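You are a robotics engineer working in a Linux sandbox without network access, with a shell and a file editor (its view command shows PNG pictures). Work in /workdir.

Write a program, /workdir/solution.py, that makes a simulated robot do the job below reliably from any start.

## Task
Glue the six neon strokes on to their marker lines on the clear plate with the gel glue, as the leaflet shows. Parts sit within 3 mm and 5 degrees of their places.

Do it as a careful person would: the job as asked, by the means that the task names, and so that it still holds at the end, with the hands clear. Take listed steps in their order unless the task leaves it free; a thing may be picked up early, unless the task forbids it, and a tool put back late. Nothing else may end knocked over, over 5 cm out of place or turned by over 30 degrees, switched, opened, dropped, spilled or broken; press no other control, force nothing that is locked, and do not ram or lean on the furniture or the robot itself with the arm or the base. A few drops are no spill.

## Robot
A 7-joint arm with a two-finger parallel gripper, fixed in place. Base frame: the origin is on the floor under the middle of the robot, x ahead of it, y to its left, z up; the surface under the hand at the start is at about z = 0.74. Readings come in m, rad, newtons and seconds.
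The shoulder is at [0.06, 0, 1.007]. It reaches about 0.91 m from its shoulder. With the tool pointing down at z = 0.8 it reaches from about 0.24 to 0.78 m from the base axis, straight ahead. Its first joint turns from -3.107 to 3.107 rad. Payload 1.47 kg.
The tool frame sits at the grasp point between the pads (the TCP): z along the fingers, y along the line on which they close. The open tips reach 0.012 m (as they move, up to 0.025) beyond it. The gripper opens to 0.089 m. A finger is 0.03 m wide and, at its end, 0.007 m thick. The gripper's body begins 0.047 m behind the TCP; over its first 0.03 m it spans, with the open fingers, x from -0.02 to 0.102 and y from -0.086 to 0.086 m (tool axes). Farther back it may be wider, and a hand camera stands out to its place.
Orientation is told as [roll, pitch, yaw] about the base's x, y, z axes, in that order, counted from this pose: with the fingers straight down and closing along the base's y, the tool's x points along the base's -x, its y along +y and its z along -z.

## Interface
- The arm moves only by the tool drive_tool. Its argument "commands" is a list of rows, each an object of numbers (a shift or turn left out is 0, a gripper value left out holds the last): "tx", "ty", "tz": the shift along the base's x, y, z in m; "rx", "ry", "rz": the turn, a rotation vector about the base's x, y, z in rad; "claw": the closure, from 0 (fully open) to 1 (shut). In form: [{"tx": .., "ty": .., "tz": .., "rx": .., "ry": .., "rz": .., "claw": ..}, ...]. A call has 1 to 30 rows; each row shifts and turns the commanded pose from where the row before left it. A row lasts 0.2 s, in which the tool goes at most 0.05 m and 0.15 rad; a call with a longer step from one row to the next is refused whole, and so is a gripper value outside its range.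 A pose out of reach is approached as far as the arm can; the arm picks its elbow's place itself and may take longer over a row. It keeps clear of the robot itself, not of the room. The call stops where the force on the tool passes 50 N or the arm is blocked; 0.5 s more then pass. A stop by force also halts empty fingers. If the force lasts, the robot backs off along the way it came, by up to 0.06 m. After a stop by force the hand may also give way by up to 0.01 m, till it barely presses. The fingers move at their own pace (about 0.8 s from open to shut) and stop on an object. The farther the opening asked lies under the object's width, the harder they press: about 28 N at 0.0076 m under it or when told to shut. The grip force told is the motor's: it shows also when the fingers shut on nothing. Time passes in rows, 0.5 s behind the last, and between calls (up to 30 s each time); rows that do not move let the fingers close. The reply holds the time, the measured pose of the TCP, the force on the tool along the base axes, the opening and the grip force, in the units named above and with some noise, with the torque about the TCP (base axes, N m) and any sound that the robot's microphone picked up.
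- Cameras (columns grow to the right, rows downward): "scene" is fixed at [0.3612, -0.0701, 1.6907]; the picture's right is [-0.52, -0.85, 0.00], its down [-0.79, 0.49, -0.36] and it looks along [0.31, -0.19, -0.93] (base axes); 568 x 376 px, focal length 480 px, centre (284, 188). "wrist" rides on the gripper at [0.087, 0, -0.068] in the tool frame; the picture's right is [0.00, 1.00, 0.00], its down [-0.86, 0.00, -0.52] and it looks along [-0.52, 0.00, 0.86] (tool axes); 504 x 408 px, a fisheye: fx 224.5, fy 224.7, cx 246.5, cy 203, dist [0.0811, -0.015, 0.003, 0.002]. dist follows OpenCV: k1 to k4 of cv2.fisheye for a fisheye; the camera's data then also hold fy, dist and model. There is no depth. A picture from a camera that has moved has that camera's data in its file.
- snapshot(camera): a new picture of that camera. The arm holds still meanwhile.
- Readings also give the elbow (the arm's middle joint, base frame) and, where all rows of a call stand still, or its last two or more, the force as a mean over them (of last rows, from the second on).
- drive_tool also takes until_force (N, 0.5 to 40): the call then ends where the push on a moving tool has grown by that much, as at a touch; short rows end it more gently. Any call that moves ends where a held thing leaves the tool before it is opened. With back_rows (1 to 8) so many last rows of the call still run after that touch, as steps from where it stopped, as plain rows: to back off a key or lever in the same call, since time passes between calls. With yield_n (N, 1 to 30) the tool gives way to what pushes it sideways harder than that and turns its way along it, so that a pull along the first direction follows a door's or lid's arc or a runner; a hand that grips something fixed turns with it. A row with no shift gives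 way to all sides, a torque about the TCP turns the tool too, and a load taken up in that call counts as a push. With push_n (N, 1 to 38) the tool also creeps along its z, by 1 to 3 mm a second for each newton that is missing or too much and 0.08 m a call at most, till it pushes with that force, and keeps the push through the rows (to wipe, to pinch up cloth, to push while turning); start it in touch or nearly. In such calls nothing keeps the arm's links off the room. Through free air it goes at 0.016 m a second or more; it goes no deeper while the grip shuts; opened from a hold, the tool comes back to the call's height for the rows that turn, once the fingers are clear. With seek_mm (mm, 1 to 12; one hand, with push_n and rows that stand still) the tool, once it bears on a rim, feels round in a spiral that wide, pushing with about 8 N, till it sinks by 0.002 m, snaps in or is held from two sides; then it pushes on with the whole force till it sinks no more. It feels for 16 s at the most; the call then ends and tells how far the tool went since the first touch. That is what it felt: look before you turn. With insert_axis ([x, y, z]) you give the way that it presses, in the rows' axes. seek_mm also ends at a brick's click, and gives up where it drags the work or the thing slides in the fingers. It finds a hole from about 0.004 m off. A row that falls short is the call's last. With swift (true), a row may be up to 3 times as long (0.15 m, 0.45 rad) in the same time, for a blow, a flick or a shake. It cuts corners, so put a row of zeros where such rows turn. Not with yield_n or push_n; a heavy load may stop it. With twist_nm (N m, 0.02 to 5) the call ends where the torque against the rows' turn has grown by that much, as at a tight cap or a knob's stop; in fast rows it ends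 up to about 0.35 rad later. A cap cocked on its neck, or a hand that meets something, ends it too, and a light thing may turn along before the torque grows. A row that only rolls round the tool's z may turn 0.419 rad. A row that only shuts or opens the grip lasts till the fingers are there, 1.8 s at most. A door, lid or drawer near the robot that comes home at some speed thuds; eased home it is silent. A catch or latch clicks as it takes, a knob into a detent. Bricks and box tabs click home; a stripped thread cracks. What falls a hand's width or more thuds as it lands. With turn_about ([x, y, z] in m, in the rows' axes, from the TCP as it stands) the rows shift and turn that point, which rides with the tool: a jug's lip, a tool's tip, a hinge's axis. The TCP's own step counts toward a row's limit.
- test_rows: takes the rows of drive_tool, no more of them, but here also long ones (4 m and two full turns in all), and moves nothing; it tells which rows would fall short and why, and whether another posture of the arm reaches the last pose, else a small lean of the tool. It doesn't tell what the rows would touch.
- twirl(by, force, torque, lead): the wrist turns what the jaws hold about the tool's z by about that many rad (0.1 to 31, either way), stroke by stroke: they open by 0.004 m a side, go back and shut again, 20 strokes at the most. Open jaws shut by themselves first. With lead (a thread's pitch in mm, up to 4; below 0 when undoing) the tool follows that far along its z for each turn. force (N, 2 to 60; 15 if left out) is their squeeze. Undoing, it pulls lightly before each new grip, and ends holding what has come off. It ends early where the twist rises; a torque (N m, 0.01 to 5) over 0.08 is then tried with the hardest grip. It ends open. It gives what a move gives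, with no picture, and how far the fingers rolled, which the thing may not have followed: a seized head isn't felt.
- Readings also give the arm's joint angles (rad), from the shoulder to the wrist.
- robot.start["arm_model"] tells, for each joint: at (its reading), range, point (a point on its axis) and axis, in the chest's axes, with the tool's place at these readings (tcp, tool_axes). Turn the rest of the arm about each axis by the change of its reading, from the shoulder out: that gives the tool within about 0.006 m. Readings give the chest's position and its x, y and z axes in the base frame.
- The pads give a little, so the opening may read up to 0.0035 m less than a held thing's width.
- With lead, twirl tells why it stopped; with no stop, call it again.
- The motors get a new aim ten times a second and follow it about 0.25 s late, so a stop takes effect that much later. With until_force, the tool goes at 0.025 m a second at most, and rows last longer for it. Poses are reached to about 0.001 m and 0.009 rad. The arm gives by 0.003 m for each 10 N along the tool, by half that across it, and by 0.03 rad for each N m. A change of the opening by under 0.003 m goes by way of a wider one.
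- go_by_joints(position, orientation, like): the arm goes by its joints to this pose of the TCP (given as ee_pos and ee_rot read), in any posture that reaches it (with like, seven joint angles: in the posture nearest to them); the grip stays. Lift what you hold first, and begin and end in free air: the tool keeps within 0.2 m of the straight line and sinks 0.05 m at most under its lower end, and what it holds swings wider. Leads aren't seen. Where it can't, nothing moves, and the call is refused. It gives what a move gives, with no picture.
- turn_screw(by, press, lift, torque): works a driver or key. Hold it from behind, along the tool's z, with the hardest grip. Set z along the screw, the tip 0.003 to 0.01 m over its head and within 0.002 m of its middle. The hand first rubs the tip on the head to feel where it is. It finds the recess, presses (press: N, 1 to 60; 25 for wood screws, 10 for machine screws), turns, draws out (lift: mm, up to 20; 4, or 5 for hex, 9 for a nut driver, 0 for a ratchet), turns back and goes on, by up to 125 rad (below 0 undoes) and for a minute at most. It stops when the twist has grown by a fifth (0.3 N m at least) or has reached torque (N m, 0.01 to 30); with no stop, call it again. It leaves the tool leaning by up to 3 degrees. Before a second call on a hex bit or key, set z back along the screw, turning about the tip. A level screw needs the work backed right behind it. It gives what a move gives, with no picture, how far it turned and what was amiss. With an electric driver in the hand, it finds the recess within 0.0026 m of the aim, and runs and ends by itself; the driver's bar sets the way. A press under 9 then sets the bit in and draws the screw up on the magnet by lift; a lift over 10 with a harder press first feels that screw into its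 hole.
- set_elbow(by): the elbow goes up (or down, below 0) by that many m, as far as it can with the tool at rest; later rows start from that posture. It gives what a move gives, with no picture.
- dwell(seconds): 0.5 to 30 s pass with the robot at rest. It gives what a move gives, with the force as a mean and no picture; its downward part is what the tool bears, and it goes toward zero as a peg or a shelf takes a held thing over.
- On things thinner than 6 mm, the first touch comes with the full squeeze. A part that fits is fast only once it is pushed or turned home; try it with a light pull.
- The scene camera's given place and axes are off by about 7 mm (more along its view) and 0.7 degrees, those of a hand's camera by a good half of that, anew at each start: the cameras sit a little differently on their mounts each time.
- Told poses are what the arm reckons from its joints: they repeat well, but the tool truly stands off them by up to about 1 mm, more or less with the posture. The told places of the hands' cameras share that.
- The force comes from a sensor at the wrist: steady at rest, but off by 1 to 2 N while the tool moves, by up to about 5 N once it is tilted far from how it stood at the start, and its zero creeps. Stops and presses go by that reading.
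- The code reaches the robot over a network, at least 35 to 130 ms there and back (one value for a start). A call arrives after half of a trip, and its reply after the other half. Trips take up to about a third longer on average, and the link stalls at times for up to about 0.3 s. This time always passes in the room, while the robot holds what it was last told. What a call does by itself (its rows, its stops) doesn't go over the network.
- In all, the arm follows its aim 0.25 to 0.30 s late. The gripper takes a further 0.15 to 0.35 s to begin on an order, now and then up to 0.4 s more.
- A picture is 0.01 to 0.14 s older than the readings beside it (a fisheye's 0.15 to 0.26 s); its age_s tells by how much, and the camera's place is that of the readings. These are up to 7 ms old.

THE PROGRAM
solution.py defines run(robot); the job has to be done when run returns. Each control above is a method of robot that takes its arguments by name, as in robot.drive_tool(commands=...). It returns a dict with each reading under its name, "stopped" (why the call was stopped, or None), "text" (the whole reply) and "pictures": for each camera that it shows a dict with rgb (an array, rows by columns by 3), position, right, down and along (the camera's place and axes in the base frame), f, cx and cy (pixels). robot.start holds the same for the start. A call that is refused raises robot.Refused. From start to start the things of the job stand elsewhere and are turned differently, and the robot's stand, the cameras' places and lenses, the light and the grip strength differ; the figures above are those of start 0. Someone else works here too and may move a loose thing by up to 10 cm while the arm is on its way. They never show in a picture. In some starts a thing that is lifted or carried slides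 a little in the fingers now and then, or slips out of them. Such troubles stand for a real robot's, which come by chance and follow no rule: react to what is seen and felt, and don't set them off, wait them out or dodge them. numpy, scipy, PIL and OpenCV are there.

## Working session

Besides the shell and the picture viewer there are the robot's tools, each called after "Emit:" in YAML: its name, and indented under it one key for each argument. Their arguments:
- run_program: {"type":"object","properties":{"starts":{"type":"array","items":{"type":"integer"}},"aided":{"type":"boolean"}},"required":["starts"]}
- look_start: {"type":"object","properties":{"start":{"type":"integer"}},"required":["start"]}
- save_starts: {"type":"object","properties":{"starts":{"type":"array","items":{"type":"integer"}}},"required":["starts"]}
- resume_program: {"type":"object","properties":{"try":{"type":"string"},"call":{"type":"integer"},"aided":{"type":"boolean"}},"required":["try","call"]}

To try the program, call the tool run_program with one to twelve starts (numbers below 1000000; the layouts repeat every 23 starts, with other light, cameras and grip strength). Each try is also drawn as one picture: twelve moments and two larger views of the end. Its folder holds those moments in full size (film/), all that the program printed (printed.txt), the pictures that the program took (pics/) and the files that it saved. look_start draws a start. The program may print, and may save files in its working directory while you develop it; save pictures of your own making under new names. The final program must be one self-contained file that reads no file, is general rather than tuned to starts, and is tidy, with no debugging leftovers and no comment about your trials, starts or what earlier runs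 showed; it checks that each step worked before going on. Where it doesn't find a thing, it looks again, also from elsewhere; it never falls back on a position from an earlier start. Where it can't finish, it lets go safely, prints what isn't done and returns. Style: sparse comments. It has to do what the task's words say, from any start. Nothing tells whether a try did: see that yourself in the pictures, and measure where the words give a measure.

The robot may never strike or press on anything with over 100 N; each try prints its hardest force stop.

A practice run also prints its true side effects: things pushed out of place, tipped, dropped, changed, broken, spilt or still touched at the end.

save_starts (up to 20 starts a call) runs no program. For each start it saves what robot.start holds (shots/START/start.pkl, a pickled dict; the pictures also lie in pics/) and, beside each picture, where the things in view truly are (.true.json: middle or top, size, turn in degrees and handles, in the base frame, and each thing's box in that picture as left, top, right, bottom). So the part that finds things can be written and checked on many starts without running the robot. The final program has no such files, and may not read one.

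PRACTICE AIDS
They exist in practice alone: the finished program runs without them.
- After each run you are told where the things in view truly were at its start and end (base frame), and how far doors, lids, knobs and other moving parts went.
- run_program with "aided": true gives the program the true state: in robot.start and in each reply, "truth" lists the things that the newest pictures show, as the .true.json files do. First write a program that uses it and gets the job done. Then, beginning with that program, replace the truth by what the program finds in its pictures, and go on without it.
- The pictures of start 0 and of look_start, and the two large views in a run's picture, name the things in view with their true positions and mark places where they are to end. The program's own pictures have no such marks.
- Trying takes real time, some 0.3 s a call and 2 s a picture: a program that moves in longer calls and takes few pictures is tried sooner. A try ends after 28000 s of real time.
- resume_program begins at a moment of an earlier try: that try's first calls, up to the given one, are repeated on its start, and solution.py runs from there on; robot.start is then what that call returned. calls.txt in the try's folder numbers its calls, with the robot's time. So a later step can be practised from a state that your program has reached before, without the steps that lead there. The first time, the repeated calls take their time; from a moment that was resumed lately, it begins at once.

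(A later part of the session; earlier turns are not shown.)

```bash
cd /workdir; ls; wc -l src/*.py; cat dev/build.sh; cat src/10_head.py src/20_view.py
```

```text
bak
dev
pics
runs
shots
solution.py
src
start0
  224 src/10_head.py
  210 src/20_view.py
  121 src/30_strokes.py
   49 src/35_things.py
  163 src/50_arm.py
  202 src/60_room.py
  445 src/70_job.py
 1414 total
#!/bin/bash
# build.sh [final | extra.py ...]
cd /workdir
python3 - "$@" <<'P'
import sys,glob
final=sys.argv[1:]==['final']
files=sorted(glob.glob('src/*.py'))+([] if final else ['dev/dbg.py']+sys.argv[1:])
text='\n\n\n'.join(open(f).read().strip('\n') for f in files)+'\n'
if final: text=''.join(l for l in text.splitlines(True) if not l.rstrip().endswith('# dbg'))
open('solution.py','w').write(text)
P
python3 -c "exec(open('/workdir/solution.py').read())"
"""Glue the six neon strokes of the cocktail sign on to their marker lines."""
from copy import copy
from functools import cached_property, lru_cache
from itertools import islice

import cv2
import numpy as np
from scipy.ndimage import map_coordinates
from scipy.optimize import least_squares
from scipy.spatial import cKDTree
from scipy.spatial.transform import Rotation

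MM = 0.001
UP = np.array([0.0, 0.0, 1.0])
TABLE_Z = 0.74
PLATE_RISE = 7 * MM
SHOULDER = np.array([0.06, 0.0, 1.007])
MAX_OPENING = 0.0888


class Trouble(Exception):
    """A step did not work."""


# ---------------------------------------------------------------- geometry

def pose(position=(0, 0, 0), rotation=None):
    T = np.eye(4)
    T[:3, 3] = position
    if rotation is not None:
        T[:3, :3] = rotation
    return T


def turn(axis, angle):
    return Rotation.from_euler(axis, angle).as_matrix()


def flat_pose(x, y, z, yaw):
    return pose((x, y, z), turn("z", yaw))


def nudge(v):
    return pose(v[:3], Rotation.from_rotvec(v[3:6]).as_matrix())


def inverse(T):
    return pose(-T[:3, :3].T @ T[:3, 3], T[:3, :3].T)


def apply(T, points):
    return np.asarray(points) @ T[:3, :3].T + T[:3, 3]


def shifted(T, by):
    return pose(T[:3, 3] + by, T[:3, :3])


def yaw_of(T):
    return np.arctan2(T[1, 0], T[0, 0])


def wrap(angle):
    return (angle + np.pi) % (2 * np.pi) - np.pi


def norm(v):
    return np.linalg.norm(v, axis=-1)


def at_height(xy, z):
    xy = np.asarray(xy, float)
    return np.concatenate([xy, np.broadcast_to(z, xy.shape[:-1])[..., None]], axis=-1)


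DOWN = np.diag([-1.0, 1.0, -1.0])


def hand(position, yaw, lean=0.0):
    """Tool pose; the camera looks along yaw, and lean swings the fingertips that way."""
    return pose(position, turn("z", yaw) @ turn("y", -lean) @ DOWN)


def bearing(position):
    return np.arctan2(position[1] - SHOULDER[1], position[0] - SHOULDER[0])


def outward(position):
    a = bearing(position)
    return np.array([np.cos(a), np.sin(a), 0.0])


# ---------------------------------------------------------------- the sign

def arc(centre, radius, angles):
    return np.asarray(centre) + radius * np.c_[np.cos(angles), np.sin(angles)]


def bent(a, b, c, radius):
    a, b, c = (np.array(p, float) for p in (a, b, c))
    u, v = (a - b) / norm(a - b), (c - b) / norm(c - b)
    half = np.arccos(u @ v) / 2
    centre = b + (u + v) / norm(u + v) * radius / np.sin(half)
    first, last = (np.arctan2(*(b + w * radius / np.tan(half) - centre)[::-1]) for w in (u, v))
    return np.vstack([a, arc(centre, radius, first + wrap(last - first) * np.linspace(0, 1, 6)), c])


HALF_WIDTH, HEIGHT = 4 * MM, 16 * MM
LEVELS = np.array([0, 3, 6, 9, 12, 13.2, 14.3, 15.2, 15.8]) * MM


def half_width(z):
    return np.sqrt(np.maximum(HALF_WIDTH ** 2 - np.maximum(z - HEIGHT + HALF_WIDTH, 0) ** 2, 0))


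class Stroke:
    """A wall with a round top. Its frame is the plate's, moved to the middle of its foot.

    dots are shares of its length. A hold is a place on the wall (mm from the start, or from the end
    if below 0) or, across the curl, a direction and a shift."""

    def __init__(self, name, colour, line_mm, dots, holds):
        self.name, self.colour = name, colour
        line = np.array(line_mm, float) * MM
        self.runs = np.r_[0, np.cumsum(norm(np.diff(line, axis=0)))]
        self.length = self.runs[-1]
        self.straight = len(line) == 2
        self.line = line
        middle = self.along(np.linspace(0, self.length, 50))[0].mean(0)
        self.line = line - middle
        self.home = pose(at_height(middle, 0))
        self.homes = [self.home, self.home @ flat_pose(0, 0, 0, np.pi)] if self.straight else [self.home]
        self.dots = np.array(dots) * self.length
        self.holds = [self._wall_hold(h * MM) if np.isscalar(h) else self._span_hold(*h) for h in holds]
        self.spine = self.along(np.linspace(0, self.length, int(self.length / (2 * MM)) + 1))[0]
        self.core = at_height(self.spine[1:-1], HEIGHT / 2)
        self.hull = self.skin([0.0], 5 * MM)

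    def _wall_hold(self, s):
        p, t = self.along(s % self.length)
        return flat_pose(*p, 0, np.arctan2(t[1], t[0])), 2 * HALF_WIDTH

    def _span_hold(self, degrees, shift_mm):
        centre = at_height(CURL_CENTRE * MM, 0) - self.home[:3, 3]
        place = pose(centre, turn("z", np.radians(degrees + 90))) @ pose((shift_mm * MM, 0, 0))
        return place, 2 * (CURL_RADIUS * MM + HALF_WIDTH)

    def along(self, s):
        def point(q):
            return np.stack([np.interp(q, self.runs, self.line[:, k]) for k in (0, 1)], axis=-1)

        tangent = point(s + 1.5 * MM) - point(s - 1.5 * MM)
        return point(s), tangent / norm(tangent)[..., None]

    def offsets(self, xy):
        """How far points lie aside of the line, and beyond its ends."""
        legs = np.diff(self.line, axis=0) / np.diff(self.runs)[:, None]
        starts = self.line[:-1]
        ahead = xy @ legs.T - (starts * legs).sum(1)
        normals = legs[:, ::-1] * [1, -1]
        aside = xy @ normals.T - (starts * normals).sum(1)
        gaps = np.hypot(aside, ahead - np.clip(ahead, 0, np.diff(self.runs)))
        leg = gaps.argmin(-1)[..., None]
        gap, aside, run = (np.take_along_axis(a, leg, -1)[..., 0] for a in (gaps, aside, ahead + self.runs[:-1]))
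        beyond = np.maximum(-run, run - self.length)
        return np.where(beyond > 0, np.abs(aside), gap), beyond

    def gaps(self, origin, rays):
        """How far these rays pass by; below 0 where they meet the stroke."""
        sink = np.maximum(-rays[:, 2:], 0.05)
        aside, beyond = self.offsets(origin[:2] + rays[:, None, :2] * ((origin[2] - LEVELS) / sink)[..., None])
        return np.maximum(aside - half_width(LEVELS), beyond).min(1)

    def could_cover(self, points):
        return 0.6 < np.sqrt(points.var(0).sum() / self.spine.var(0).sum()) < 1.9

    def rough_yaw(self, points):
        return min(np.radians(np.arange(0, 360, 8)),
                   key=lambda a: (cKDTree(self.spine).query(points @ turn("z", a)[:2, :2])[0] ** 2).sum())

    def skin(self, levels, step=1.5 * MM):
        p, t = self.along(np.linspace(0, self.length, int(self.length / step) + 1))
        n = t[:, ::-1] * [1, -1]
        return np.vstack([at_height(p + side * half_width(z) * n, z) for z in levels for side in (-1, 1)])


CURL_CENTRE, CURL_RADIUS = np.array([-58.0, 52.0]), 21
STROKES = [
    Stroke("blue vee", "blue", bent((-58, 25), (0, -33), (58, 25), 12), (0.12, 0.5, 0.88), (42, -42, 22, -22)),
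    Stroke("long blue stroke", "blue", [(-62, 40), (62, 40)], (0.2, 0.5, 0.8), (62, 45, -45, 25, -25)),
    Stroke("short green stroke", "green", [(0, -38), (0, -72)], (0.27, 0.73), (17,)),
    Stroke("long green stroke", "green", [(-36, -83), (36, -83)], (0.2, 0.8), (36, 13, -13, 8, -8)),
    Stroke("orange curl", "orange", arc(CURL_CENTRE, CURL_RADIUS, np.radians(np.linspace(-5, 205, 15))),
           (0.25, 0.75), ((10, 0), (12, 5), (14, 7))),
    Stroke("pink hook", "pink", bent((12, 50), (28, 78), (66, 84), 15), (0.3, 0.8), (-15, -11, 10, 13, 16)),
]


class Bottle:
    """The glue bottle's yellow body between two heights. Its frame is at the nozzle's tip."""
    name, colour = "glue bottle", "yellow"
    RADIUS, TOP, ROUNDING = 12.8 * MM, 97 * MM, 2.5 * MM

    def __init__(self, low, high):
        self.low, self.high = low, high
        self.core = at_height(np.zeros((12, 2)), np.linspace(low + 6 * MM, self.TOP - 6 * MM, 12))
        self.hull = np.vstack([(0, 0, 0), at_height(arc((0, 0), self.RADIUS, np.arange(6)), low)])

    def gaps(self, origin, rays):
        nearest = -(rays[:, :2] @ origin[:2]) / np.maximum(norm(rays[:, :2]) ** 2, 0.01)
        p = origin + rays[:, None] * (nearest[:, None] + np.linspace(-0.04, 0.04, 41))[..., None]
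        q = np.stack([norm(p[..., :2]) - self.RADIUS, np.maximum(p[..., 2] - self.high, self.low - p[..., 2])], -1)
        q += self.ROUNDING
        return (norm(np.maximum(q, 0)) + np.minimum(q.max(-1), 0) - self.ROUNDING).min(1)

    def could_cover(self, points):
        return 10 * MM < np.sqrt(points.var(0).sum()) < 80 * MM

    def rough_yaw(self, points):
        return 0.0


BOTTLE, BOTTLE_IN_HOLDER = Bottle(30.5 * MM, 94.5 * MM), Bottle(44.5 * MM, Bottle.TOP)
HOLDER_FLOOR, HOLDER_DEPTH = 12 * MM, 48 * MM
# ---------------------------------------------------------------- pictures

class View:
    """A picture with its camera. mount is the shared correction of that camera's told pose."""

    def __init__(self, picture, mount, tool):
        self.rgb = np.asarray(picture["rgb"])
        u, _, vt = np.linalg.svd(np.array([picture[k] for k in ("right", "down", "along")], float).T)
        self.told = pose(picture["position"], u @ vt)
        self.mount, self.tool = mount, tool
        self.focal = np.array([picture["f"], picture.get("fy", picture["f"])], float)
        self.centre = np.array([picture["cx"], picture["cy"]], float)
        self.fisheye = np.array(picture["dist"], float) if picture.get("model") == "fisheye" else None
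        self.size = np.array(self.rgb.shape[1::-1])

    @property
    def camera(self):
        return self.told @ nudge(self.mount)

    @cached_property
    def table_light(self):
        return np.percentile(self.rgb[::4, ::4].max(2), 75)

    @cached_property
    def shade(self):
        return cv2.GaussianBlur(self.rgb.astype(np.float32), (0, 0), 0.6).max(2) / self.table_light

    @cached_property
    def chroma(self):
        """Red against green and blue against both, where 0 is the table's tint."""
        log = np.log(cv2.GaussianBlur(self.rgb.astype(np.float32), (0, 0), 0.6) + 6)
        chroma = log @ np.array([[1, -0.5], [-1, -0.5], [0, 1]], np.float32)
        return chroma - np.median(chroma[self.shade > 0.4][::7], axis=0)

    def _stretch(self, angle):
        return 1 + angle ** 2 * np.polyval(self.fisheye[::-1], angle ** 2)

    def project(self, points):
        q = apply(inverse(self.camera), points)
        if self.fisheye is None:
            return q[..., :2] / np.maximum(q[..., 2:], 1e-3) * self.focal + self.centre
        r = norm(q[..., :2]) + 1e-12
        angle = np.minimum(np.arctan2(r, q[..., 2]), 1.6)
        return q[..., :2] * (angle * self._stretch(angle) / r)[..., None] * self.focal + self.centre

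    def local_rays(self, pixels):
        m = (np.asarray(pixels, float) - self.centre) / self.focal
        r = norm(m) + 1e-12
        angle = np.arctan(r)
        if self.fisheye is not None:
            for _ in range(10):
                angle = r / self._stretch(angle)
        return at_height(m * (np.sin(angle) / r)[..., None], np.cos(angle))

    def rays(self, pixels):
        return self.local_rays(pixels) @ self.camera[:3, :3].T

    def on_level(self, pixels, z):
        origin, d = self.camera[:3, 3], self.rays(pixels)
        return origin + d * ((z - origin[2]) / np.minimum(d[..., 2:], -0.02))

    def sample(self, image, pixels):
        return map_coordinates(image, [pixels[..., 1], pixels[..., 0]], order=1, mode="nearest")

    def warp(self, image, points):
        pixels = self.project(points).astype(np.float32)
        return cv2.remap(image, pixels[..., 0], pixels[..., 1], cv2.INTER_LINEAR)


# ---------------------------------------------------------------- the plate

AREA_LOW, AREA_HIGH = np.array([0.15, -0.8]), np.array([1.1, 0.8])


def area_grid(step, z):
    x, y = (np.arange(AREA_LOW[k], AREA_HIGH[k], step) for k in (0, 1))
    return at_height(np.stack(np.meshgrid(x, y, indexing="ij"), axis=-1), z)


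def spot_plate(view):
    """Match the marker drawing in a picture seen from above; gives (score, x, y, yaw)."""
    step, half = 2 * MM, 62
    grid = area_grid(step, TABLE_Z + PLATE_RISE)
    top = view.warp(view.rgb[..., 1].astype(np.float32), grid) + 4
    ground = cv2.morphologyEx(top, cv2.MORPH_CLOSE, np.ones((7, 7)))
    dark = cv2.GaussianBlur(np.clip(1 - top / ground - 0.1, 0, 0.5), (0, 0), 1.6)
    dark += np.random.default_rng(0).normal(0, 0.01, dark.shape).astype(np.float32)

    def match(yaw, image, corner):
        template = np.zeros((2 * half + 1,) * 2, np.float32)
        for s in STROKES:
            p = apply(flat_pose(0, 0, 0, yaw) @ s.home, at_height(s.line, 0))[:, 1::-1] / step + half
            cv2.polylines(template, [np.int32(p * 16)], False, 1.0, 2, shift=4)
        scores = cv2.matchTemplate(image, cv2.GaussianBlur(template, (0, 0), 1.6), cv2.TM_CCOEFF_NORMED)
        return scores.max(), corner + np.unravel_index(scores.argmax(), scores.shape), yaw

    _, cell, yaw = max((match(a, dark, np.zeros(2, int)) for a in np.radians(np.arange(0, 360, 6))),
                       key=lambda m: m[0])
    corner = np.maximum(cell - 5, 0)
    patch = dark[corner[0]:cell[0] + 2 * half + 6, corner[1]:cell[1] + 2 * half + 6]
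    score, cell, yaw = max((match(yaw + a, patch, corner) for a in np.radians(np.arange(-4, 5))),
                           key=lambda m: m[0])
    return (score, *(AREA_LOW + (cell + half) * step), yaw)


def line_probes(stroke):
    """Points on a marker line, the way to search from each, and which of them are its ends."""
    p, t = stroke.along(np.arange(4 * MM, stroke.length - 3 * MM, 4 * MM))
    ends, out = stroke.along(np.array([0, stroke.length]))
    return (np.vstack([p, ends]) + stroke.home[:2, 3],
            np.vstack([t[:, ::-1] * [1, -1], out * [[-1], [1]]]),
            np.arange(len(p) + 2) >= len(p))


def dark_line_offset(profile, is_end):
    """Index of a dark line's middle, or of its end, in a profile with 0.25 mm steps."""
    if is_end:
        dark, light = np.median(profile[:12]), profile[-20:-8]
        level = (dark + np.median(light)) / 2
        k = np.argmax(profile > level)
        if dark > 0.55 * np.median(light) or light.min() < 0.8 * np.median(light) or k < 8:
            return None
        return k - (profile[k] - level) / (profile[k] - profile[k - 1])
    k = np.argmin(profile[10:-10]) + 10
    dim, bright = sorted((profile[:k].max(), profile[k:].max()))
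    if profile[k] >= 0.55 * dim or dim < 0.7 * bright:
        return None
    level = (profile[k] + dim) / 2
    a, b = k - np.argmax(profile[k::-1] > level), k + np.argmax(profile[k:] > level)
    a = a + (profile[a] - level) / (profile[a] - profile[a + 1])
    b = b - (profile[b] - level) / (profile[b] - profile[b - 1])
    return (a + b) / 2 if 14 < b - a < 28 else None


def line_marks(view, plate, strokes):
    """Where the bare lines show in a picture: plate points, search ways and camera rays."""
    points, ways, is_end = (np.concatenate(a) for a in zip(*map(line_probes, strokes)))
    steps = np.arange(-32, 33) * 0.25 * MM
    pixels = view.project(apply(plate, at_height(points[:, None] + ways[:, None] * steps[:, None], 0)))
    profiles = view.sample(view.rgb[..., 1].astype(float), pixels)
    sharp = norm(pixels[:, -1] - pixels[:, 0]) > 8
    inside = np.all((pixels > 0) & (pixels < view.size - 1), axis=(1, 2))
    found, seen = [], []
    for i in np.flatnonzero(sharp & inside):
        k = dark_line_offset(profiles[i], is_end[i])
        if k is not None:
            found.append(i)
            seen.append([np.interp(k, np.arange(len(steps)), pixels[i, :, c]) for c in (0, 1)])
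    return points[found], ways[found], view.local_rays(np.reshape(seen, (-1, 2)))


def line_misfit(camera, plate, marks):
    points, ways, rays = marks
    T = inverse(plate) @ camera
    d = rays @ T[:3, :3].T
    hit = T[:2, 3] - d[:, :2] * T[2, 3] / d[:, 2:]
    return ((hit - points) * ways).sum(1) / MM


def slide_on_lines(view, plate, strokes):
    """The plate pose, shifted by up to 2 cm to where this picture shows its lines."""
    points, ways, is_end = (np.concatenate(a) for a in zip(*map(line_probes, strokes)))
    span = np.arange(-20, 21, 2) * MM
    shifts = np.stack(np.meshgrid(span, span), axis=-1).reshape(-1, 1, 2)
    left, middle, right = (
        np.log(view.sample(view.rgb[..., 1] + 8.0, view.project(apply(plate, at_height(
            points[~is_end] + side * ways[~is_end] + shifts, 0))))) for side in (-6 * MM, 0, 6 * MM))
    score = np.clip(np.minimum(left, right) - middle, 0, 1).sum(1)
    return plate @ pose(at_height(shifts[score.argmax(), 0], 0))


def calibrate(views, plate, level_known):
    """Fit the plate's pose and the wrist camera's mount to the lines in several pictures."""
    mount, level = views[0].mount, plate[2, 3]
    for k in range(4):
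        marks = [line_marks(v, plate if k else slide_on_lines(v, plate, STROKES), STROKES) for v in views]

        def unpack(x):
            return x[:6], plate @ flat_pose(*x[6:])

        def misfit(x):
            m, p = unpack(x)
            prior = np.r_[m / np.repeat([0.02, 0.04], 3), (p[2, 3] - level) / (0.02 * MM if level_known else 0.01)]
            return np.concatenate([line_misfit(v.told @ nudge(m), p, k) for v, k in zip(views, marks)] + [prior])

        fit = least_squares(misfit, np.r_[mount, np.zeros(4)], loss="soft_l1", f_scale=0.3, x_scale=MM)
        mount[:], plate = unpack(fit.x)
    good = int((np.abs(fit.fun) < 0.6).sum())
    if good < 40 * len(views) or good < 0.75 * len(fit.fun):
        raise Trouble("the marker lines do not show clearly")
    return plate


def track_plate(view, plate, strokes):
    """The plate's pose, trimmed by the lines of these strokes, and how many marks bear it out."""
    spread = np.array([1.5 * MM, 1.5 * MM, 0.004])
    marks = line_marks(view, plate, strokes)

    def place(x):
        return plate @ flat_pose(*(x * spread)[:2], 0, x[2] * spread[2])

    fit = least_squares(lambda x: np.r_[line_misfit(view.camera, place(x), marks), x / 2], np.zeros(3),
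                        loss="soft_l1", f_scale=0.3)
    return place(fit.x), int((np.abs(fit.fun[:-3]) < 0.7).sum())


def dot_shows(view, plate, stroke, s):
    """Whether the line is covered by something pale at this place."""
    spots = stroke.along(s + np.arange(-3, 4) * MM)[0]
    return view.sample(view.shade, view.project(apply(plate @ stroke.home, at_height(spots, MM)))).max() > 0.55
```

```bash
cd /workdir; cat src/30_strokes.py src/35_things.py src/50_arm.py
```

```text
# ---------------------------------------------------------------- finding coloured things

TINTS = {"blue": (-0.45, 0.65), "green": (-0.62, -0.08), "pink": (0.52, 0.1), "orange": (0.5, -0.8),
         "yellow": (0.13, -1.3)}


def colour_mask(view, colour, closing):
    tint = np.array(TINTS[colour])
    along, across = (view.chroma @ w / (tint @ tint) for w in (tint, tint[::-1] * [1, -1]))
    mask = (along > 0.42) & (np.abs(across) < 0.1 + 0.22 * along)
    return cv2.morphologyEx(mask.astype(np.uint8), cv2.MORPH_CLOSE, np.ones((closing, closing), np.uint8))


def trace(view, contour):
    """Outline pixels moved to the middle of their colour step, and which may be a hiding thing's edge."""
    way = (np.roll(contour, -2, 0) - np.roll(contour, 2, 0))[:, ::-1] * [-1, 1]
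    way = way / (norm(way)[:, None] + 1e-6)
    pixels = (contour[:, None] + way[:, None] * np.arange(-1.5, 4.1, 0.5)[:, None]).astype(np.float32)
    profile = cv2.remap(view.rgb.astype(np.float32), pixels[..., 0], pixels[..., 1], cv2.INTER_LINEAR)
    apart = norm(profile - profile[:, -1:])
    apart /= apart[:, :7].max(1, keepdims=True) + 1e-6
    reach = np.clip(0.5 * np.clip(2 * apart[:, 1:] - 0.5, 0, 1).sum(1) - 1.25, -0.5, 2.5)
    light = profile.max(2) / view.table_light
    doubtful = (light[:, -3:].min(1) < 0.3) | (light[:, 4:].min(1) < np.minimum(0.25, 0.7 * light[:, 0]))
    doubtful |= np.any((contour < 3) | (contour > view.size - 4), axis=1)
    return contour + way * np.where(doubtful, 0, reach)[:, None], doubtful


def contours(mask):
    found = cv2.findContours(mask, cv2.RETR_EXTERNAL, cv2.CHAIN_APPROX_NONE)[0]
    return [c[:, 0] for c in found if cv2.contourArea(c) >= 10]


class Outline:
    """The edge of some coloured spots in one picture, for fitting a shape to."""

    def __init__(self, view, mask, spots):
        pixels, doubtful = (np.concatenate(a) for a in zip(*(trace(view, c) for c in spots)))
        every = len(pixels) // 250 + 1
        self.view, self.mask, self.origin = view, mask, view.camera[:3, 3]
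        self.rays, self.doubtful = view.rays(pixels[::every]), doubtful[::every]

    def gaps(self, shape, T):
        return shape.gaps(apply(inverse(T), self.origin), self.rays @ T[:3, :3])

    def keep(self, chosen):
        self.rays, self.doubtful = self.rays[chosen], self.doubtful[chosen]

    def fit(self, shape, start, spread, axes=np.eye(3)):
        """The best pose near start; spread tells how far it may be shifted and turned about these axes."""
        free = np.flatnonzero(spread)
        weight = np.sqrt(max(len(self.rays) / 60, 1))

        def place(x):
            step = np.zeros(6)
            step[free] = x[1:] * np.asarray(spread)[free]
            return start @ nudge(np.r_[axes @ step[:3], axes @ step[3:]])

        def misfit(x):
            gaps = self.gaps(shape, place(x)) / MM - 0.3 * x[0]
            gaps = np.where(self.doubtful, np.maximum(gaps - 0.3, 0), gaps)
            return np.r_[gaps / (0.25 + gaps ** 2) ** 0.25 * 2, weight * x]

        return place(least_squares(misfit, np.zeros(len(free) + 1), xtol=1e-3, ftol=1e-3, max_nfev=25).x)

    def agreement(self, shape, T):
        """0 to 1: the share of the outline that lies on the shape's, times that of the shape in colour."""
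        allowed = 0.5 * MM + 0.8 * norm(T[:3, 3] - self.origin) / self.view.focal[0]
        on_edge = np.abs(self.gaps(shape, T)[~self.doubtful]) < allowed
        core = self.view.project(apply(T, shape.core))
        coloured = self.view.sample(self.mask, core) > 0
        lit = self.view.sample(self.view.shade, core) > 0.3
        return on_edge.sum() / (len(on_edge) + 1) * coloured.sum() / max((coloured | lit).sum(), 1)


ON_LEVEL = (0.02, 0.02, 0, 0, 0, 0.5)
SLID = (2 * MM, 0.4 * MM, 0.7 * MM, 0.004, 0.012, 0.01)


def sightings(shape, view, z):
    """(score, pose) for each spot that could be this shape, standing at height z."""
    mask, found = colour_mask(view, shape.colour, 3), []
    for spot in contours(mask):
        points = view.on_level(spot[::len(spot) // 100 + 1], z + shape.core[:, 2].mean())[:, :2]
        middle = points.mean(0)
        if norm(middle - SHOULDER[:2]) > 1.0 or not shape.could_cover(points - middle):
            continue
        outline = Outline(view, mask, [spot])
        T = outline.fit(shape, flat_pose(*middle, z, shape.rough_yaw(points - middle)), ON_LEVEL)
        found.append((outline.agreement(shape, T) * (1 - outline.doubtful.mean()), T))
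    return found


def find(shape, views, z):
    """Where the pictures agree that the shape stands, or None."""
    seen = [s for view in views for s in sightings(shape, view, z) if s[0] > 0.5]

    def support(sighting):
        return sum(score ** 4 for score, T in seen if norm(T[:3, 3] - sighting[1][:3, 3]) < 8 * MM) + sighting[0]

    best = max(seen, key=support, default=None)
    return best[1] if best and support(best) > 1.2 else None


def refit(shape, view, start, spread, others=(), axes=np.eye(3)):
    """(agreement, pose) of a shape that is expected near start; others are look-alikes with their poses."""
    mask = colour_mask(view, shape.colour, 7)
    core = cKDTree(view.project(apply(start, shape.core)))
    spots = [c for c in contours(mask) if core.query(c)[0].min() < 40]
    if not spots:
        return 0.0, start
    outline, T = Outline(view, mask, spots), start
    for other, place in others:
        if other.colour == shape.colour:
            outline.keep(outline.gaps(other, place) > 1.5 * MM)
    for limit in (12 * MM, 4 * MM):
        outline.keep(outline.gaps(shape, T) < limit)
        if (~outline.doubtful).sum() < 12:
            return 0.0, start
        T = outline.fit(shape, start if limit > 5 * MM else T, spread, axes)
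    return outline.agreement(shape, T), T
# ---------------------------------------------------------------- finding the other things

LEAFLET_WIDTH, LEAFLET_HEIGHT, LEAFLET_SLOPE = 0.42, 0.265, 0.625
CELL = 4 * MM


def past_the_hand(views):
    """1 at the pixels that the hand leaves free in these wrist pictures."""
    hidden = np.percentile([v.shade for v in views], 80, axis=0) < 0.4
    hidden[int(0.84 * len(hidden)):] = True
    return cv2.erode((~hidden).astype(np.float32), np.ones((9, 9)), borderValue=0)


def bare_table(views):
    """Which cells of area_grid some picture shows to be bare table."""
    grid, free = area_grid(CELL, TABLE_Z), past_the_hand(views)
    bare = [v.warp(free * (v.shade > 0.55) * (norm(v.chroma) < 0.3), grid) > 0.5 for v in views]
    return np.any(bare, axis=0)


def find_leaflets(views, plate):
    """Poses of the leaflets' lower edges: where print on a leaning plane agrees between the pictures."""
    free = past_the_hand(views)
    images = [np.dstack([np.log(v.shade + 0.1), free]) for v in views]
    xs, ys = plate[0, 3] + np.arange(0.1, 0.4, CELL), plate[1, 3] + np.arange(-0.8, 0.8, CELL)
    y, h = np.meshgrid(ys, np.arange(0.03, 0.2, CELL))

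    def likeness(x):
        marks = []
        for view, image in zip(views, images):
            face = view.warp(image, np.stack([x + h * LEAFLET_SLOPE, y, TABLE_Z + h], axis=-1))
            soft = cv2.GaussianBlur(face, (0, 0), 2)
            marks.append(np.tanh(8 * (face[..., 0] - soft[..., 0])) * (soft[..., 1] > 0.97))
        return (np.sum(marks, 0) ** 2 - np.square(marks).sum(0)).mean(0)

    ridge = np.array([likeness(x) for x in xs], np.float32)
    ridge = np.clip(ridge - cv2.blur(ridge, (1, 11)), -0.3, 0.3)
    half, yaws, scores = int(LEAFLET_WIDTH / 2 / CELL), np.radians(np.arange(-15, 16)), []
    for yaw in yaws:
        edge = np.zeros((2 * half + 1,) * 2, np.float32)
        ends = half + np.outer([-1, 1], [np.cos(yaw), -np.sin(yaw)]) * half
        cv2.polylines(edge, [np.int32(ends * 16)], False, 1.0, shift=4)
        scores.append(cv2.filter2D(ridge, -1, edge / edge.sum(), borderType=cv2.BORDER_CONSTANT))
    scores, found = np.array(scores), []
    while scores.max() > 0.09:
        k, i, j = np.unravel_index(scores.argmax(), scores.shape)
        found.append(flat_pose(xs[i], ys[j], TABLE_Z, yaws[k]))
        scores[:, :, max(j - 2 * half, 0):j + 2 * half] = 0
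    return found
# ---------------------------------------------------------------- the arm

def spare_reach(T):
    """How much the arm could still stretch at this tool pose."""
    flange = T[..., :3, 3] - 0.247 * T[..., :3, 2] - SHOULDER
    along = (flange * T[..., :3, 2]).sum(-1)
    across = np.sqrt(np.maximum(norm(flange) ** 2 - along ** 2, 0))
    return 0.649 - np.hypot(along, across - 0.076)


def to_polar(T):
    """Radius, bearing, height, tilt (two parts) and winding of a tool pose, about the first joint.

    The last joint can't wind through 0, where the camera points at the robot."""
    b = bearing(T[:3, 3])
    R = turn("z", -b) @ T[:3, :3] @ DOWN
    tilt = np.cross(UP, R[:, 2])
    tilt *= np.arccos(np.clip(R[2, 2], -1, 1)) / (norm(tilt) + 1e-12)
    winding = yaw_of(Rotation.from_rotvec(-tilt).as_matrix() @ R) % (2 * np.pi)
    return np.array([norm(T[:2, 3] - SHOULDER[:2]), b, T[2, 3], tilt[0], tilt[1], winding])


def from_polar(v):
    position = [SHOULDER[0] + v[0] * np.cos(v[1]), SHOULDER[1] + v[0] * np.sin(v[1]), v[2]]
    tilt = Rotation.from_rotvec([v[3], v[4], 0]).as_matrix()
    return pose(position, turn("z", v[1]) @ tilt @ turn("z", v[5]) @ DOWN)


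def within_reach(T, spare=0.012):
    for _ in range(60):
        if spare_reach(T) >= spare:
            break
        T = shifted(T, -4 * MM * outward(T[:3, 3]))
    return T


def sweep(start, end, height, pull):
    """Poses from one polar pose to another, raised to height and pulled towards the robot between."""
    span = np.abs(end - start)
    n = int(np.ceil(max(np.hypot(span[0], span[1] * max(start[0], end[0])) / 0.04,
                        (abs(end[5] + end[1] - start[5] - start[1]) + norm(span[3:5])) / 0.125, 1)))
    poses = []
    for share in np.linspace(0, 1, n + 1):
        v = start + share * (end - start)
        v[0] = min(v[0], max(max(start[0], end[0]) - pull, 0.4))
        v[2] = max(v[2], height)
        poses.append(within_reach(from_polar(v)))
    return poses


def change(A, B):
    return np.r_[B[:3, 3] - A[:3, 3], Rotation.from_matrix(B[:3, :3] @ A[:3, :3].T).as_rotvec()]


def in_steps(poses, step):
    """The way through these poses, cut into steps that fit a row."""
    way = poses[:1]
    for A, B in zip(poses, poses[1:]):
        d = change(A, B)
        n = int(np.ceil(max(norm(d[:3]) / step, norm(d[3:]) / 0.14) - 1e-6))
        way += [pose(A[:3, 3] + d[:3] * k / n, Rotation.from_rotvec(d[3:] * k / n).as_matrix() @ A[:3, :3])
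                for k in range(1, n + 1)]
    return way


def rows_for(poses):
    return [dict(zip(("tx", "ty", "tz", "rx", "ry", "rz"), change(A, B).tolist())) for A, B in zip(poses, poses[1:])]


def claw(opening):
    return float(np.clip(1 - opening / MAX_OPENING, 0, 1))


class Arm:
    def __init__(self, robot):
        self.robot = robot
        self.reading = robot.start
        self.aim = self.tool
        self.mounts = {"wrist": np.zeros(6), "scene": np.zeros(6)}

    @property
    def tool(self):
        return pose(self.reading["ee_pos"], turn("xyz", self.reading["ee_rot"]) @ DOWN)

    @property
    def opening(self):
        return self.reading["opening"]

    @property
    def time(self):
        return self.reading["time_s"]

    @property
    def polar(self):
        v = to_polar(self.aim)
        v[5] += 2 * np.pi * np.round((np.pi - self.reading["joint angles"][6] - v[5]) / (2 * np.pi))
        return v

    def view(self, picture, camera):
        return View(picture, self.mounts[camera], self.tool)

    def look(self, camera="wrist"):
        return dbg_look(self, camera)  # dbg
        return self.view(self.robot.snapshot(camera=camera)["pictures"][camera], camera)

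    def wait(self, seconds):
        self.reading = self.robot.dwell(seconds=seconds)
        return np.array(self.reading["mean force"])

    def follow(self, poses, step=0.045, opening=None, rest=0, **options):
        """Drive through the poses, then rest for some rows; tells whether the arm got there."""
        rows = rows_for(in_steps([self.aim] + poses, step)) + [{"tz": 0.0} for _ in range(rest)] or [{"tz": 0.0}]
        if opening is not None:
            rows[0]["claw"] = claw(opening)
        self.aim = poses[-1]
        for k in range(0, len(rows), 30):
            self.reading = self.robot.drive_tool(commands=rows[k:k + 30], **options)
            if self.reading["stopped"]:
                break
        off = change(self.aim, self.tool)
        failed = bool(self.reading["stopped"]) or norm(off[:3]) > 4 * MM or norm(off[3:]) > 0.03
        if failed:
            self.aim = self.tool if norm(off[3:]) > 0.03 else shifted(self.aim, off[:3])
        return not failed

    def move(self, poses, step=0.045, **options):
        if not self.follow(poses, step, **options):
            raise Trouble(f"the arm did not get there ({self.reading['stopped'] or 'out of reach'})")

    def rise(self, height, **options):
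        self.move([shifted(self.aim, height * UP)], 0.02, **options)

    def feel(self, goal, force=2.0, step=2.5 * MM):
        """Go gently towards the goal; tells whether something was touched."""
        return not self.follow([goal], step, until_force=force)

    def seek_down(self):
        """Feel round on a rim for the hole."""
        self.reading = self.robot.drive_tool(commands=[{"tz": 0.0}] * 3, push_n=5, seek_mm=5, insert_axis=[0, 0, -1])
        self.aim = self.tool

    def refold(self, T):
        """Go by the joints into the plain posture, elbow up."""
        v = to_polar(T)
        self.reading = self.robot.go_by_joints(
            position=T[:3, 3].tolist(), like=[v[1], 0.2, 0.0, 1.8, 0.0, 1.1, np.pi - v[5]],
            orientation=Rotation.from_matrix(T[:3, :3] @ DOWN).as_euler("xyz").tolist())
        self.aim = self.tool

    def can_follow(self, poses):
        picks = [self.aim] + poses[::-1][::len(poses) // 30 + 1][::-1]
        return "fall short" not in self.robot.test_rows(commands=rows_for(picks))["text"]

    def settle(self, point, goal):
        """Trim the aim until this point of the tool frame stands at the goal."""
        for _ in range(2):
            error = goal - apply(self.tool, point)
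            if norm(error) < 0.7 * MM:
                break
            self.move([shifted(self.aim, 0.8 * error)])

    def fingers(self, opening):
        self.reading = self.robot.drive_tool(commands=[{"claw": claw(opening)}])
```

```bash
cd /workdir; cat src/60_room.py
```

```text
# ---------------------------------------------------------------- the room and the hand in it

PLATE_HALF = np.array([0.112, 0.117])
CLUTTER_HEIGHT = 30 * MM
TIP_RISE, FINGER_HALF = 5 * MM, 15 * MM


def finger_reach(opening):
    return 0.025 - 0.013 * (max(opening - 0.015, 0) / (MAX_OPENING - 0.015)) ** 2


def box_points(x, y, z, step):
    sides = [np.linspace(a, b, int(np.ceil((b - a) / step)) + 1) for a, b in (x, y, z)]
    p = np.stack(np.meshgrid(*sides), axis=-1).reshape(-1, 3)
    return p[np.any((p == p.min(0)) | (p == p.max(0)), axis=1)]


@lru_cache
def hand_points(opening):
    half, tip = opening / 2, finger_reach(opening)
    wing = max(0.065, half + 0.044)
    finger = np.vstack([box_points((-FINGER_HALF, FINGER_HALF), (half, half + 0.0065), (0, tip), 5 * MM),
                        box_points((-0.01, 0.01), (half, half + 0.013), (-0.012, tip - 0.011), 7 * MM),
                        box_points((-0.018, 0.018), (half, half + 0.02), (-0.042, -0.012), 0.015)])
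    return np.vstack([finger, finger * [1, -1, 1],
                      box_points((-0.02, 0.02), (-wing, wing), (-0.077, -0.044), 0.012),
                      box_points((-0.035, 0.035), (-0.068, 0.068), (-0.12, -0.077), 0.02),
                      box_points((0.02, 0.104), (-0.03, 0.03), (-0.1, -0.047), 0.02),
                      box_points((-0.055, 0.055), (-0.055, 0.055), (-0.32, -0.12), 0.04)])


class Room:
    """What stands where."""

    def __init__(self, plate, holder, leaflets, bare):
        self.plate, self.holder, self.leaflets = plate, holder, leaflets
        self.strokes = {}
        self.bare = bare
        self.to_clutter = None

    @property
    def table(self):
        return self.plate[2, 3] - PLATE_RISE

    def with_stroke(self, stroke, T):
        room = copy(self)
        room.strokes = {**self.strokes, stroke: T}
        return room

    def note_clutter(self):
        """Whatever is neither bare table nor one of the known things counts as low clutter."""
        grid = area_grid(CELL, self.table)
        known = np.all(np.abs(apply(inverse(self.plate), grid)[..., :2]) < PLATE_HALF + CELL, axis=-1)
        for stroke, T in self.strokes.items():
            known |= stroke.offsets(apply(inverse(T), grid)[..., :2])[0] < 12 * MM
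        self.bare |= known
        clutter = cv2.morphologyEx((~self.bare).astype(np.uint8), cv2.MORPH_OPEN, np.ones((3, 3), np.uint8))
        self.to_clutter = (cv2.distanceTransform(1 - clutter, cv2.DIST_L2, 5) - 1) * CELL

    def clearance(self, points, ignore=()):
        """The least room between these points and anything, beyond a margin that suits that thing."""
        h = points[:, 2] - self.table
        gaps = [h.min() - 1.2 * MM]
        for leaflet in self.leaflets:
            p = apply(inverse(leaflet), points)
            face = (h * LEAFLET_SLOPE - p[:, 0]) / np.hypot(1, LEAFLET_SLOPE)
            gaps.append(np.max([face - 5 * MM, np.abs(p[:, 1]) - LEAFLET_WIDTH / 2 - 0.03,
                                h - LEAFLET_HEIGHT - 0.01], axis=0).min())
        aside = norm(points[:, :2] - self.holder[:2, 3])
        gaps.append(np.maximum(aside - 0.026, h - HOLDER_FLOOR - HOLDER_DEPTH - 2 * MM).min())
        if BOTTLE not in ignore:
            gaps.append(np.maximum(aside - 0.021, h - HOLDER_FLOOR - BOTTLE.TOP - 8 * MM).min())
        low, h = points[h < 0.06], h[h < 0.06]
        if len(low):
            outside = (np.abs(apply(inverse(self.plate), low)[:, :2]) - PLATE_HALF).max(1)
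            gaps.append(np.maximum(outside, h - PLATE_RISE - 1.5 * MM).min())
            cells = ((low[:, :2] - AREA_LOW) / CELL).T
            gaps.append(np.maximum(map_coordinates(self.to_clutter, cells, order=1), h - CLUTTER_HEIGHT).min())
            for stroke, T in self.strokes.items():
                p = apply(inverse(T), low)
                p = p[norm(p) < 0.1]
                if stroke not in ignore and len(p):
                    aside, beyond = stroke.offsets(p[:, :2])
                    gaps.append(np.max([aside - HALF_WIDTH, beyond, p[:, 2] - HEIGHT], axis=0).min() - 1.5 * MM)
        return min(gaps)

    def allows(self, T, opening, ignore=(), rise=0.0):
        """Whether the hand can stand at T, and go straight up from there by rise."""
        top = shifted(T, rise * UP)
        if min(spare_reach(T), spare_reach(top)) < 0.012 or not 0.25 < to_polar(T)[5] < 2 * np.pi - 0.25:
            return False
        return all(self.clearance(apply(P, hand_points(opening)), ignore) >= 0 for P in (T, top))


# ---------------------------------------------------------------- choosing grips

LEANS = (0, 0.15, 0.3, 0.45, 0.6, -0.15, -0.3, -0.45, -0.6)
ROLLS = (0.15, -0.15, 0.3, -0.3, 0.4, -0.4, 0.5, -0.5)
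LIFT = 0.04
BOTTLE_GRIP_HEIGHT, BOTTLE_LIFT = 0.084, 0.06


class Grip:
    """A way to hold a stroke. Rolled, the hand takes it from the side and tips it part of the way into line."""

    def __init__(self, stroke, rank, flip, lean, roll=0.0):
        place, self.width = stroke.holds[rank]
        self.stroke, self.roll = stroke, roll
        self.spread, self.slack = self.width + (0.009 if roll else 0.014), self.width + 0.005
        tip, slant, band = finger_reach(self.width), abs(lean), 5 * MM
        ahead = min(band / max(np.tan(slant), 1e-6), 2 * FINGER_HALF / np.cos(slant) - band * np.tan(slant))
        corner = -np.copysign((ahead - band * np.tan(slant)) / 2, lean)
        rise = TIP_RISE - 2 * MM * min(slant / 0.3, 1)
        lowest = np.array([np.copysign(FINGER_HALF, lean), 0, tip])
        self.place = place @ flat_pose(0, 0, 0, flip)
        self.upright = hand((corner, 0, rise), 0, lean) @ pose(-lowest)
        self.cost = 0.25 * rank + 2.5 * slant + 6 * abs(roll)

    def rolled(self, T, roll, opening):
        if not roll:
            return T @ self.place @ self.upright
        tool = pose((0, 0, HEIGHT / 2), turn("x", roll)) @ pose((0, 0, -HEIGHT / 2)) @ self.upright
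        sunk = min(apply(tool, hand_points(opening))[:, 2].min() - 1.5 * MM, 0)
        return T @ self.place @ shifted(tool, -sunk * UP)

    def taking(self, T):
        return self.rolled(T, self.roll, self.spread)

    def holding(self, T):
        """The tool's pose when it holds the stroke standing at T."""
        return self.rolled(T, 0.65 * self.roll, self.slack)

    def can_take(self, room, T):
        return room.allows(self.taking(T), self.spread, [self.stroke] if self.roll else [], LIFT)

    def can_leave(self, room, T):
        return room.allows(self.holding(T), self.slack, [self.stroke], LIFT)


def grips(stroke, rolls=(0.0,)):
    return [Grip(stroke, rank, flip, lean, roll) for rank in range(len(stroke.holds))
            for flip in (0, np.pi) for lean in LEANS for roll in rolls]


def placing_ways(room, stroke):
    """Each grip and home with which the stroke can be stood on its line."""
    return [(grip, home) for grip in grips(stroke) for home in stroke.homes
            if grip.can_leave(room, room.plate @ home)]


def direct_way(room, ways, T):
    """The best of these ways that can also take the stroke at T, or None."""
    def cost(way):
        grip, home = way
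        return grip.cost + 0.12 * abs(to_polar(grip.taking(T))[5] - to_polar(grip.holding(room.plate @ home))[5])

    return next((way for way in sorted(ways, key=cost) if way[0].can_take(room, T)), None)


def free_spots(room, stroke, near):
    """Bare places on the table in easy reach, the nearest first."""
    b = bearing(room.plate[:3, 3])
    spots = [from_polar([r, b + a, room.table, 0, 0, 1])[:3, 3]
             for r in np.arange(0.38, 0.65, 0.04) for a in np.arange(-0.8, 0.81, 0.08)]
    reach = norm(stroke.spine).max() + 0.035
    disc = at_height(np.vstack([arc((0, 0), r, np.arange(0, 6.28, 0.2)) for r in np.arange(0, reach, 0.008)]), 4 * MM)
    spots.sort(key=lambda p: norm(p - near) + norm(p - room.plate[:3, 3]))
    return (p for p in spots if room.clearance(p + disc, [stroke]) > 0)


def resting_place(room, stroke, ways, can_leave, near):
    """A pose on the table where the stroke can be left and then taken to its line; None if there is none."""
    for spot in islice(free_spots(room, stroke, near), 6):
        for yaw in np.radians([0, 30, -30, 60, -60, 90, -90, 120, -120, 150, -150, 180]):
            T = pose(spot, room.plate[:3, :3] @ turn("z", yaw))
            if can_leave(T) and direct_way(room.with_stroke(stroke, T), ways, T):
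                return T
    return None


def staging_way(room, stroke, ways, T):
    """A grip that takes the stroke at T and a better place to leave it."""
    takers = (g for g in sorted(grips(stroke, (0.0, *ROLLS)), key=lambda g: g.cost) if g.can_take(room, T))
    for grip in islice(takers, 5):
        rest = resting_place(room, stroke, ways, lambda R: grip.can_leave(room, R), T[:3, 3])
        if rest is not None:
            return grip, rest
    raise Trouble(f"the {stroke.name} lies where the hand cannot take it")


def bottle_ways(room, dots):
    """Hand poses, in the bottle's frame, and windings that reach the holder and all these dots."""
    for lean in np.arange(0.4, 0.95, 0.05):
        grip = hand((0, 0, BOTTLE_GRIP_HEIGHT), 0, lean)
        for winding in (0.3, -0.3, 0.6, -0.6):
            if all(room.allows(bottle_at(p, winding) @ grip, 0.05, [BOTTLE], rise)
                   for p, rise in [(room.holder[:3, 3], BOTTLE_LIFT)] + [(p, LIFT) for p in dots]):
                yield grip, winding


def bottle_at(tip, winding):
    return flat_pose(*tip, bearing(tip) + winding)
```

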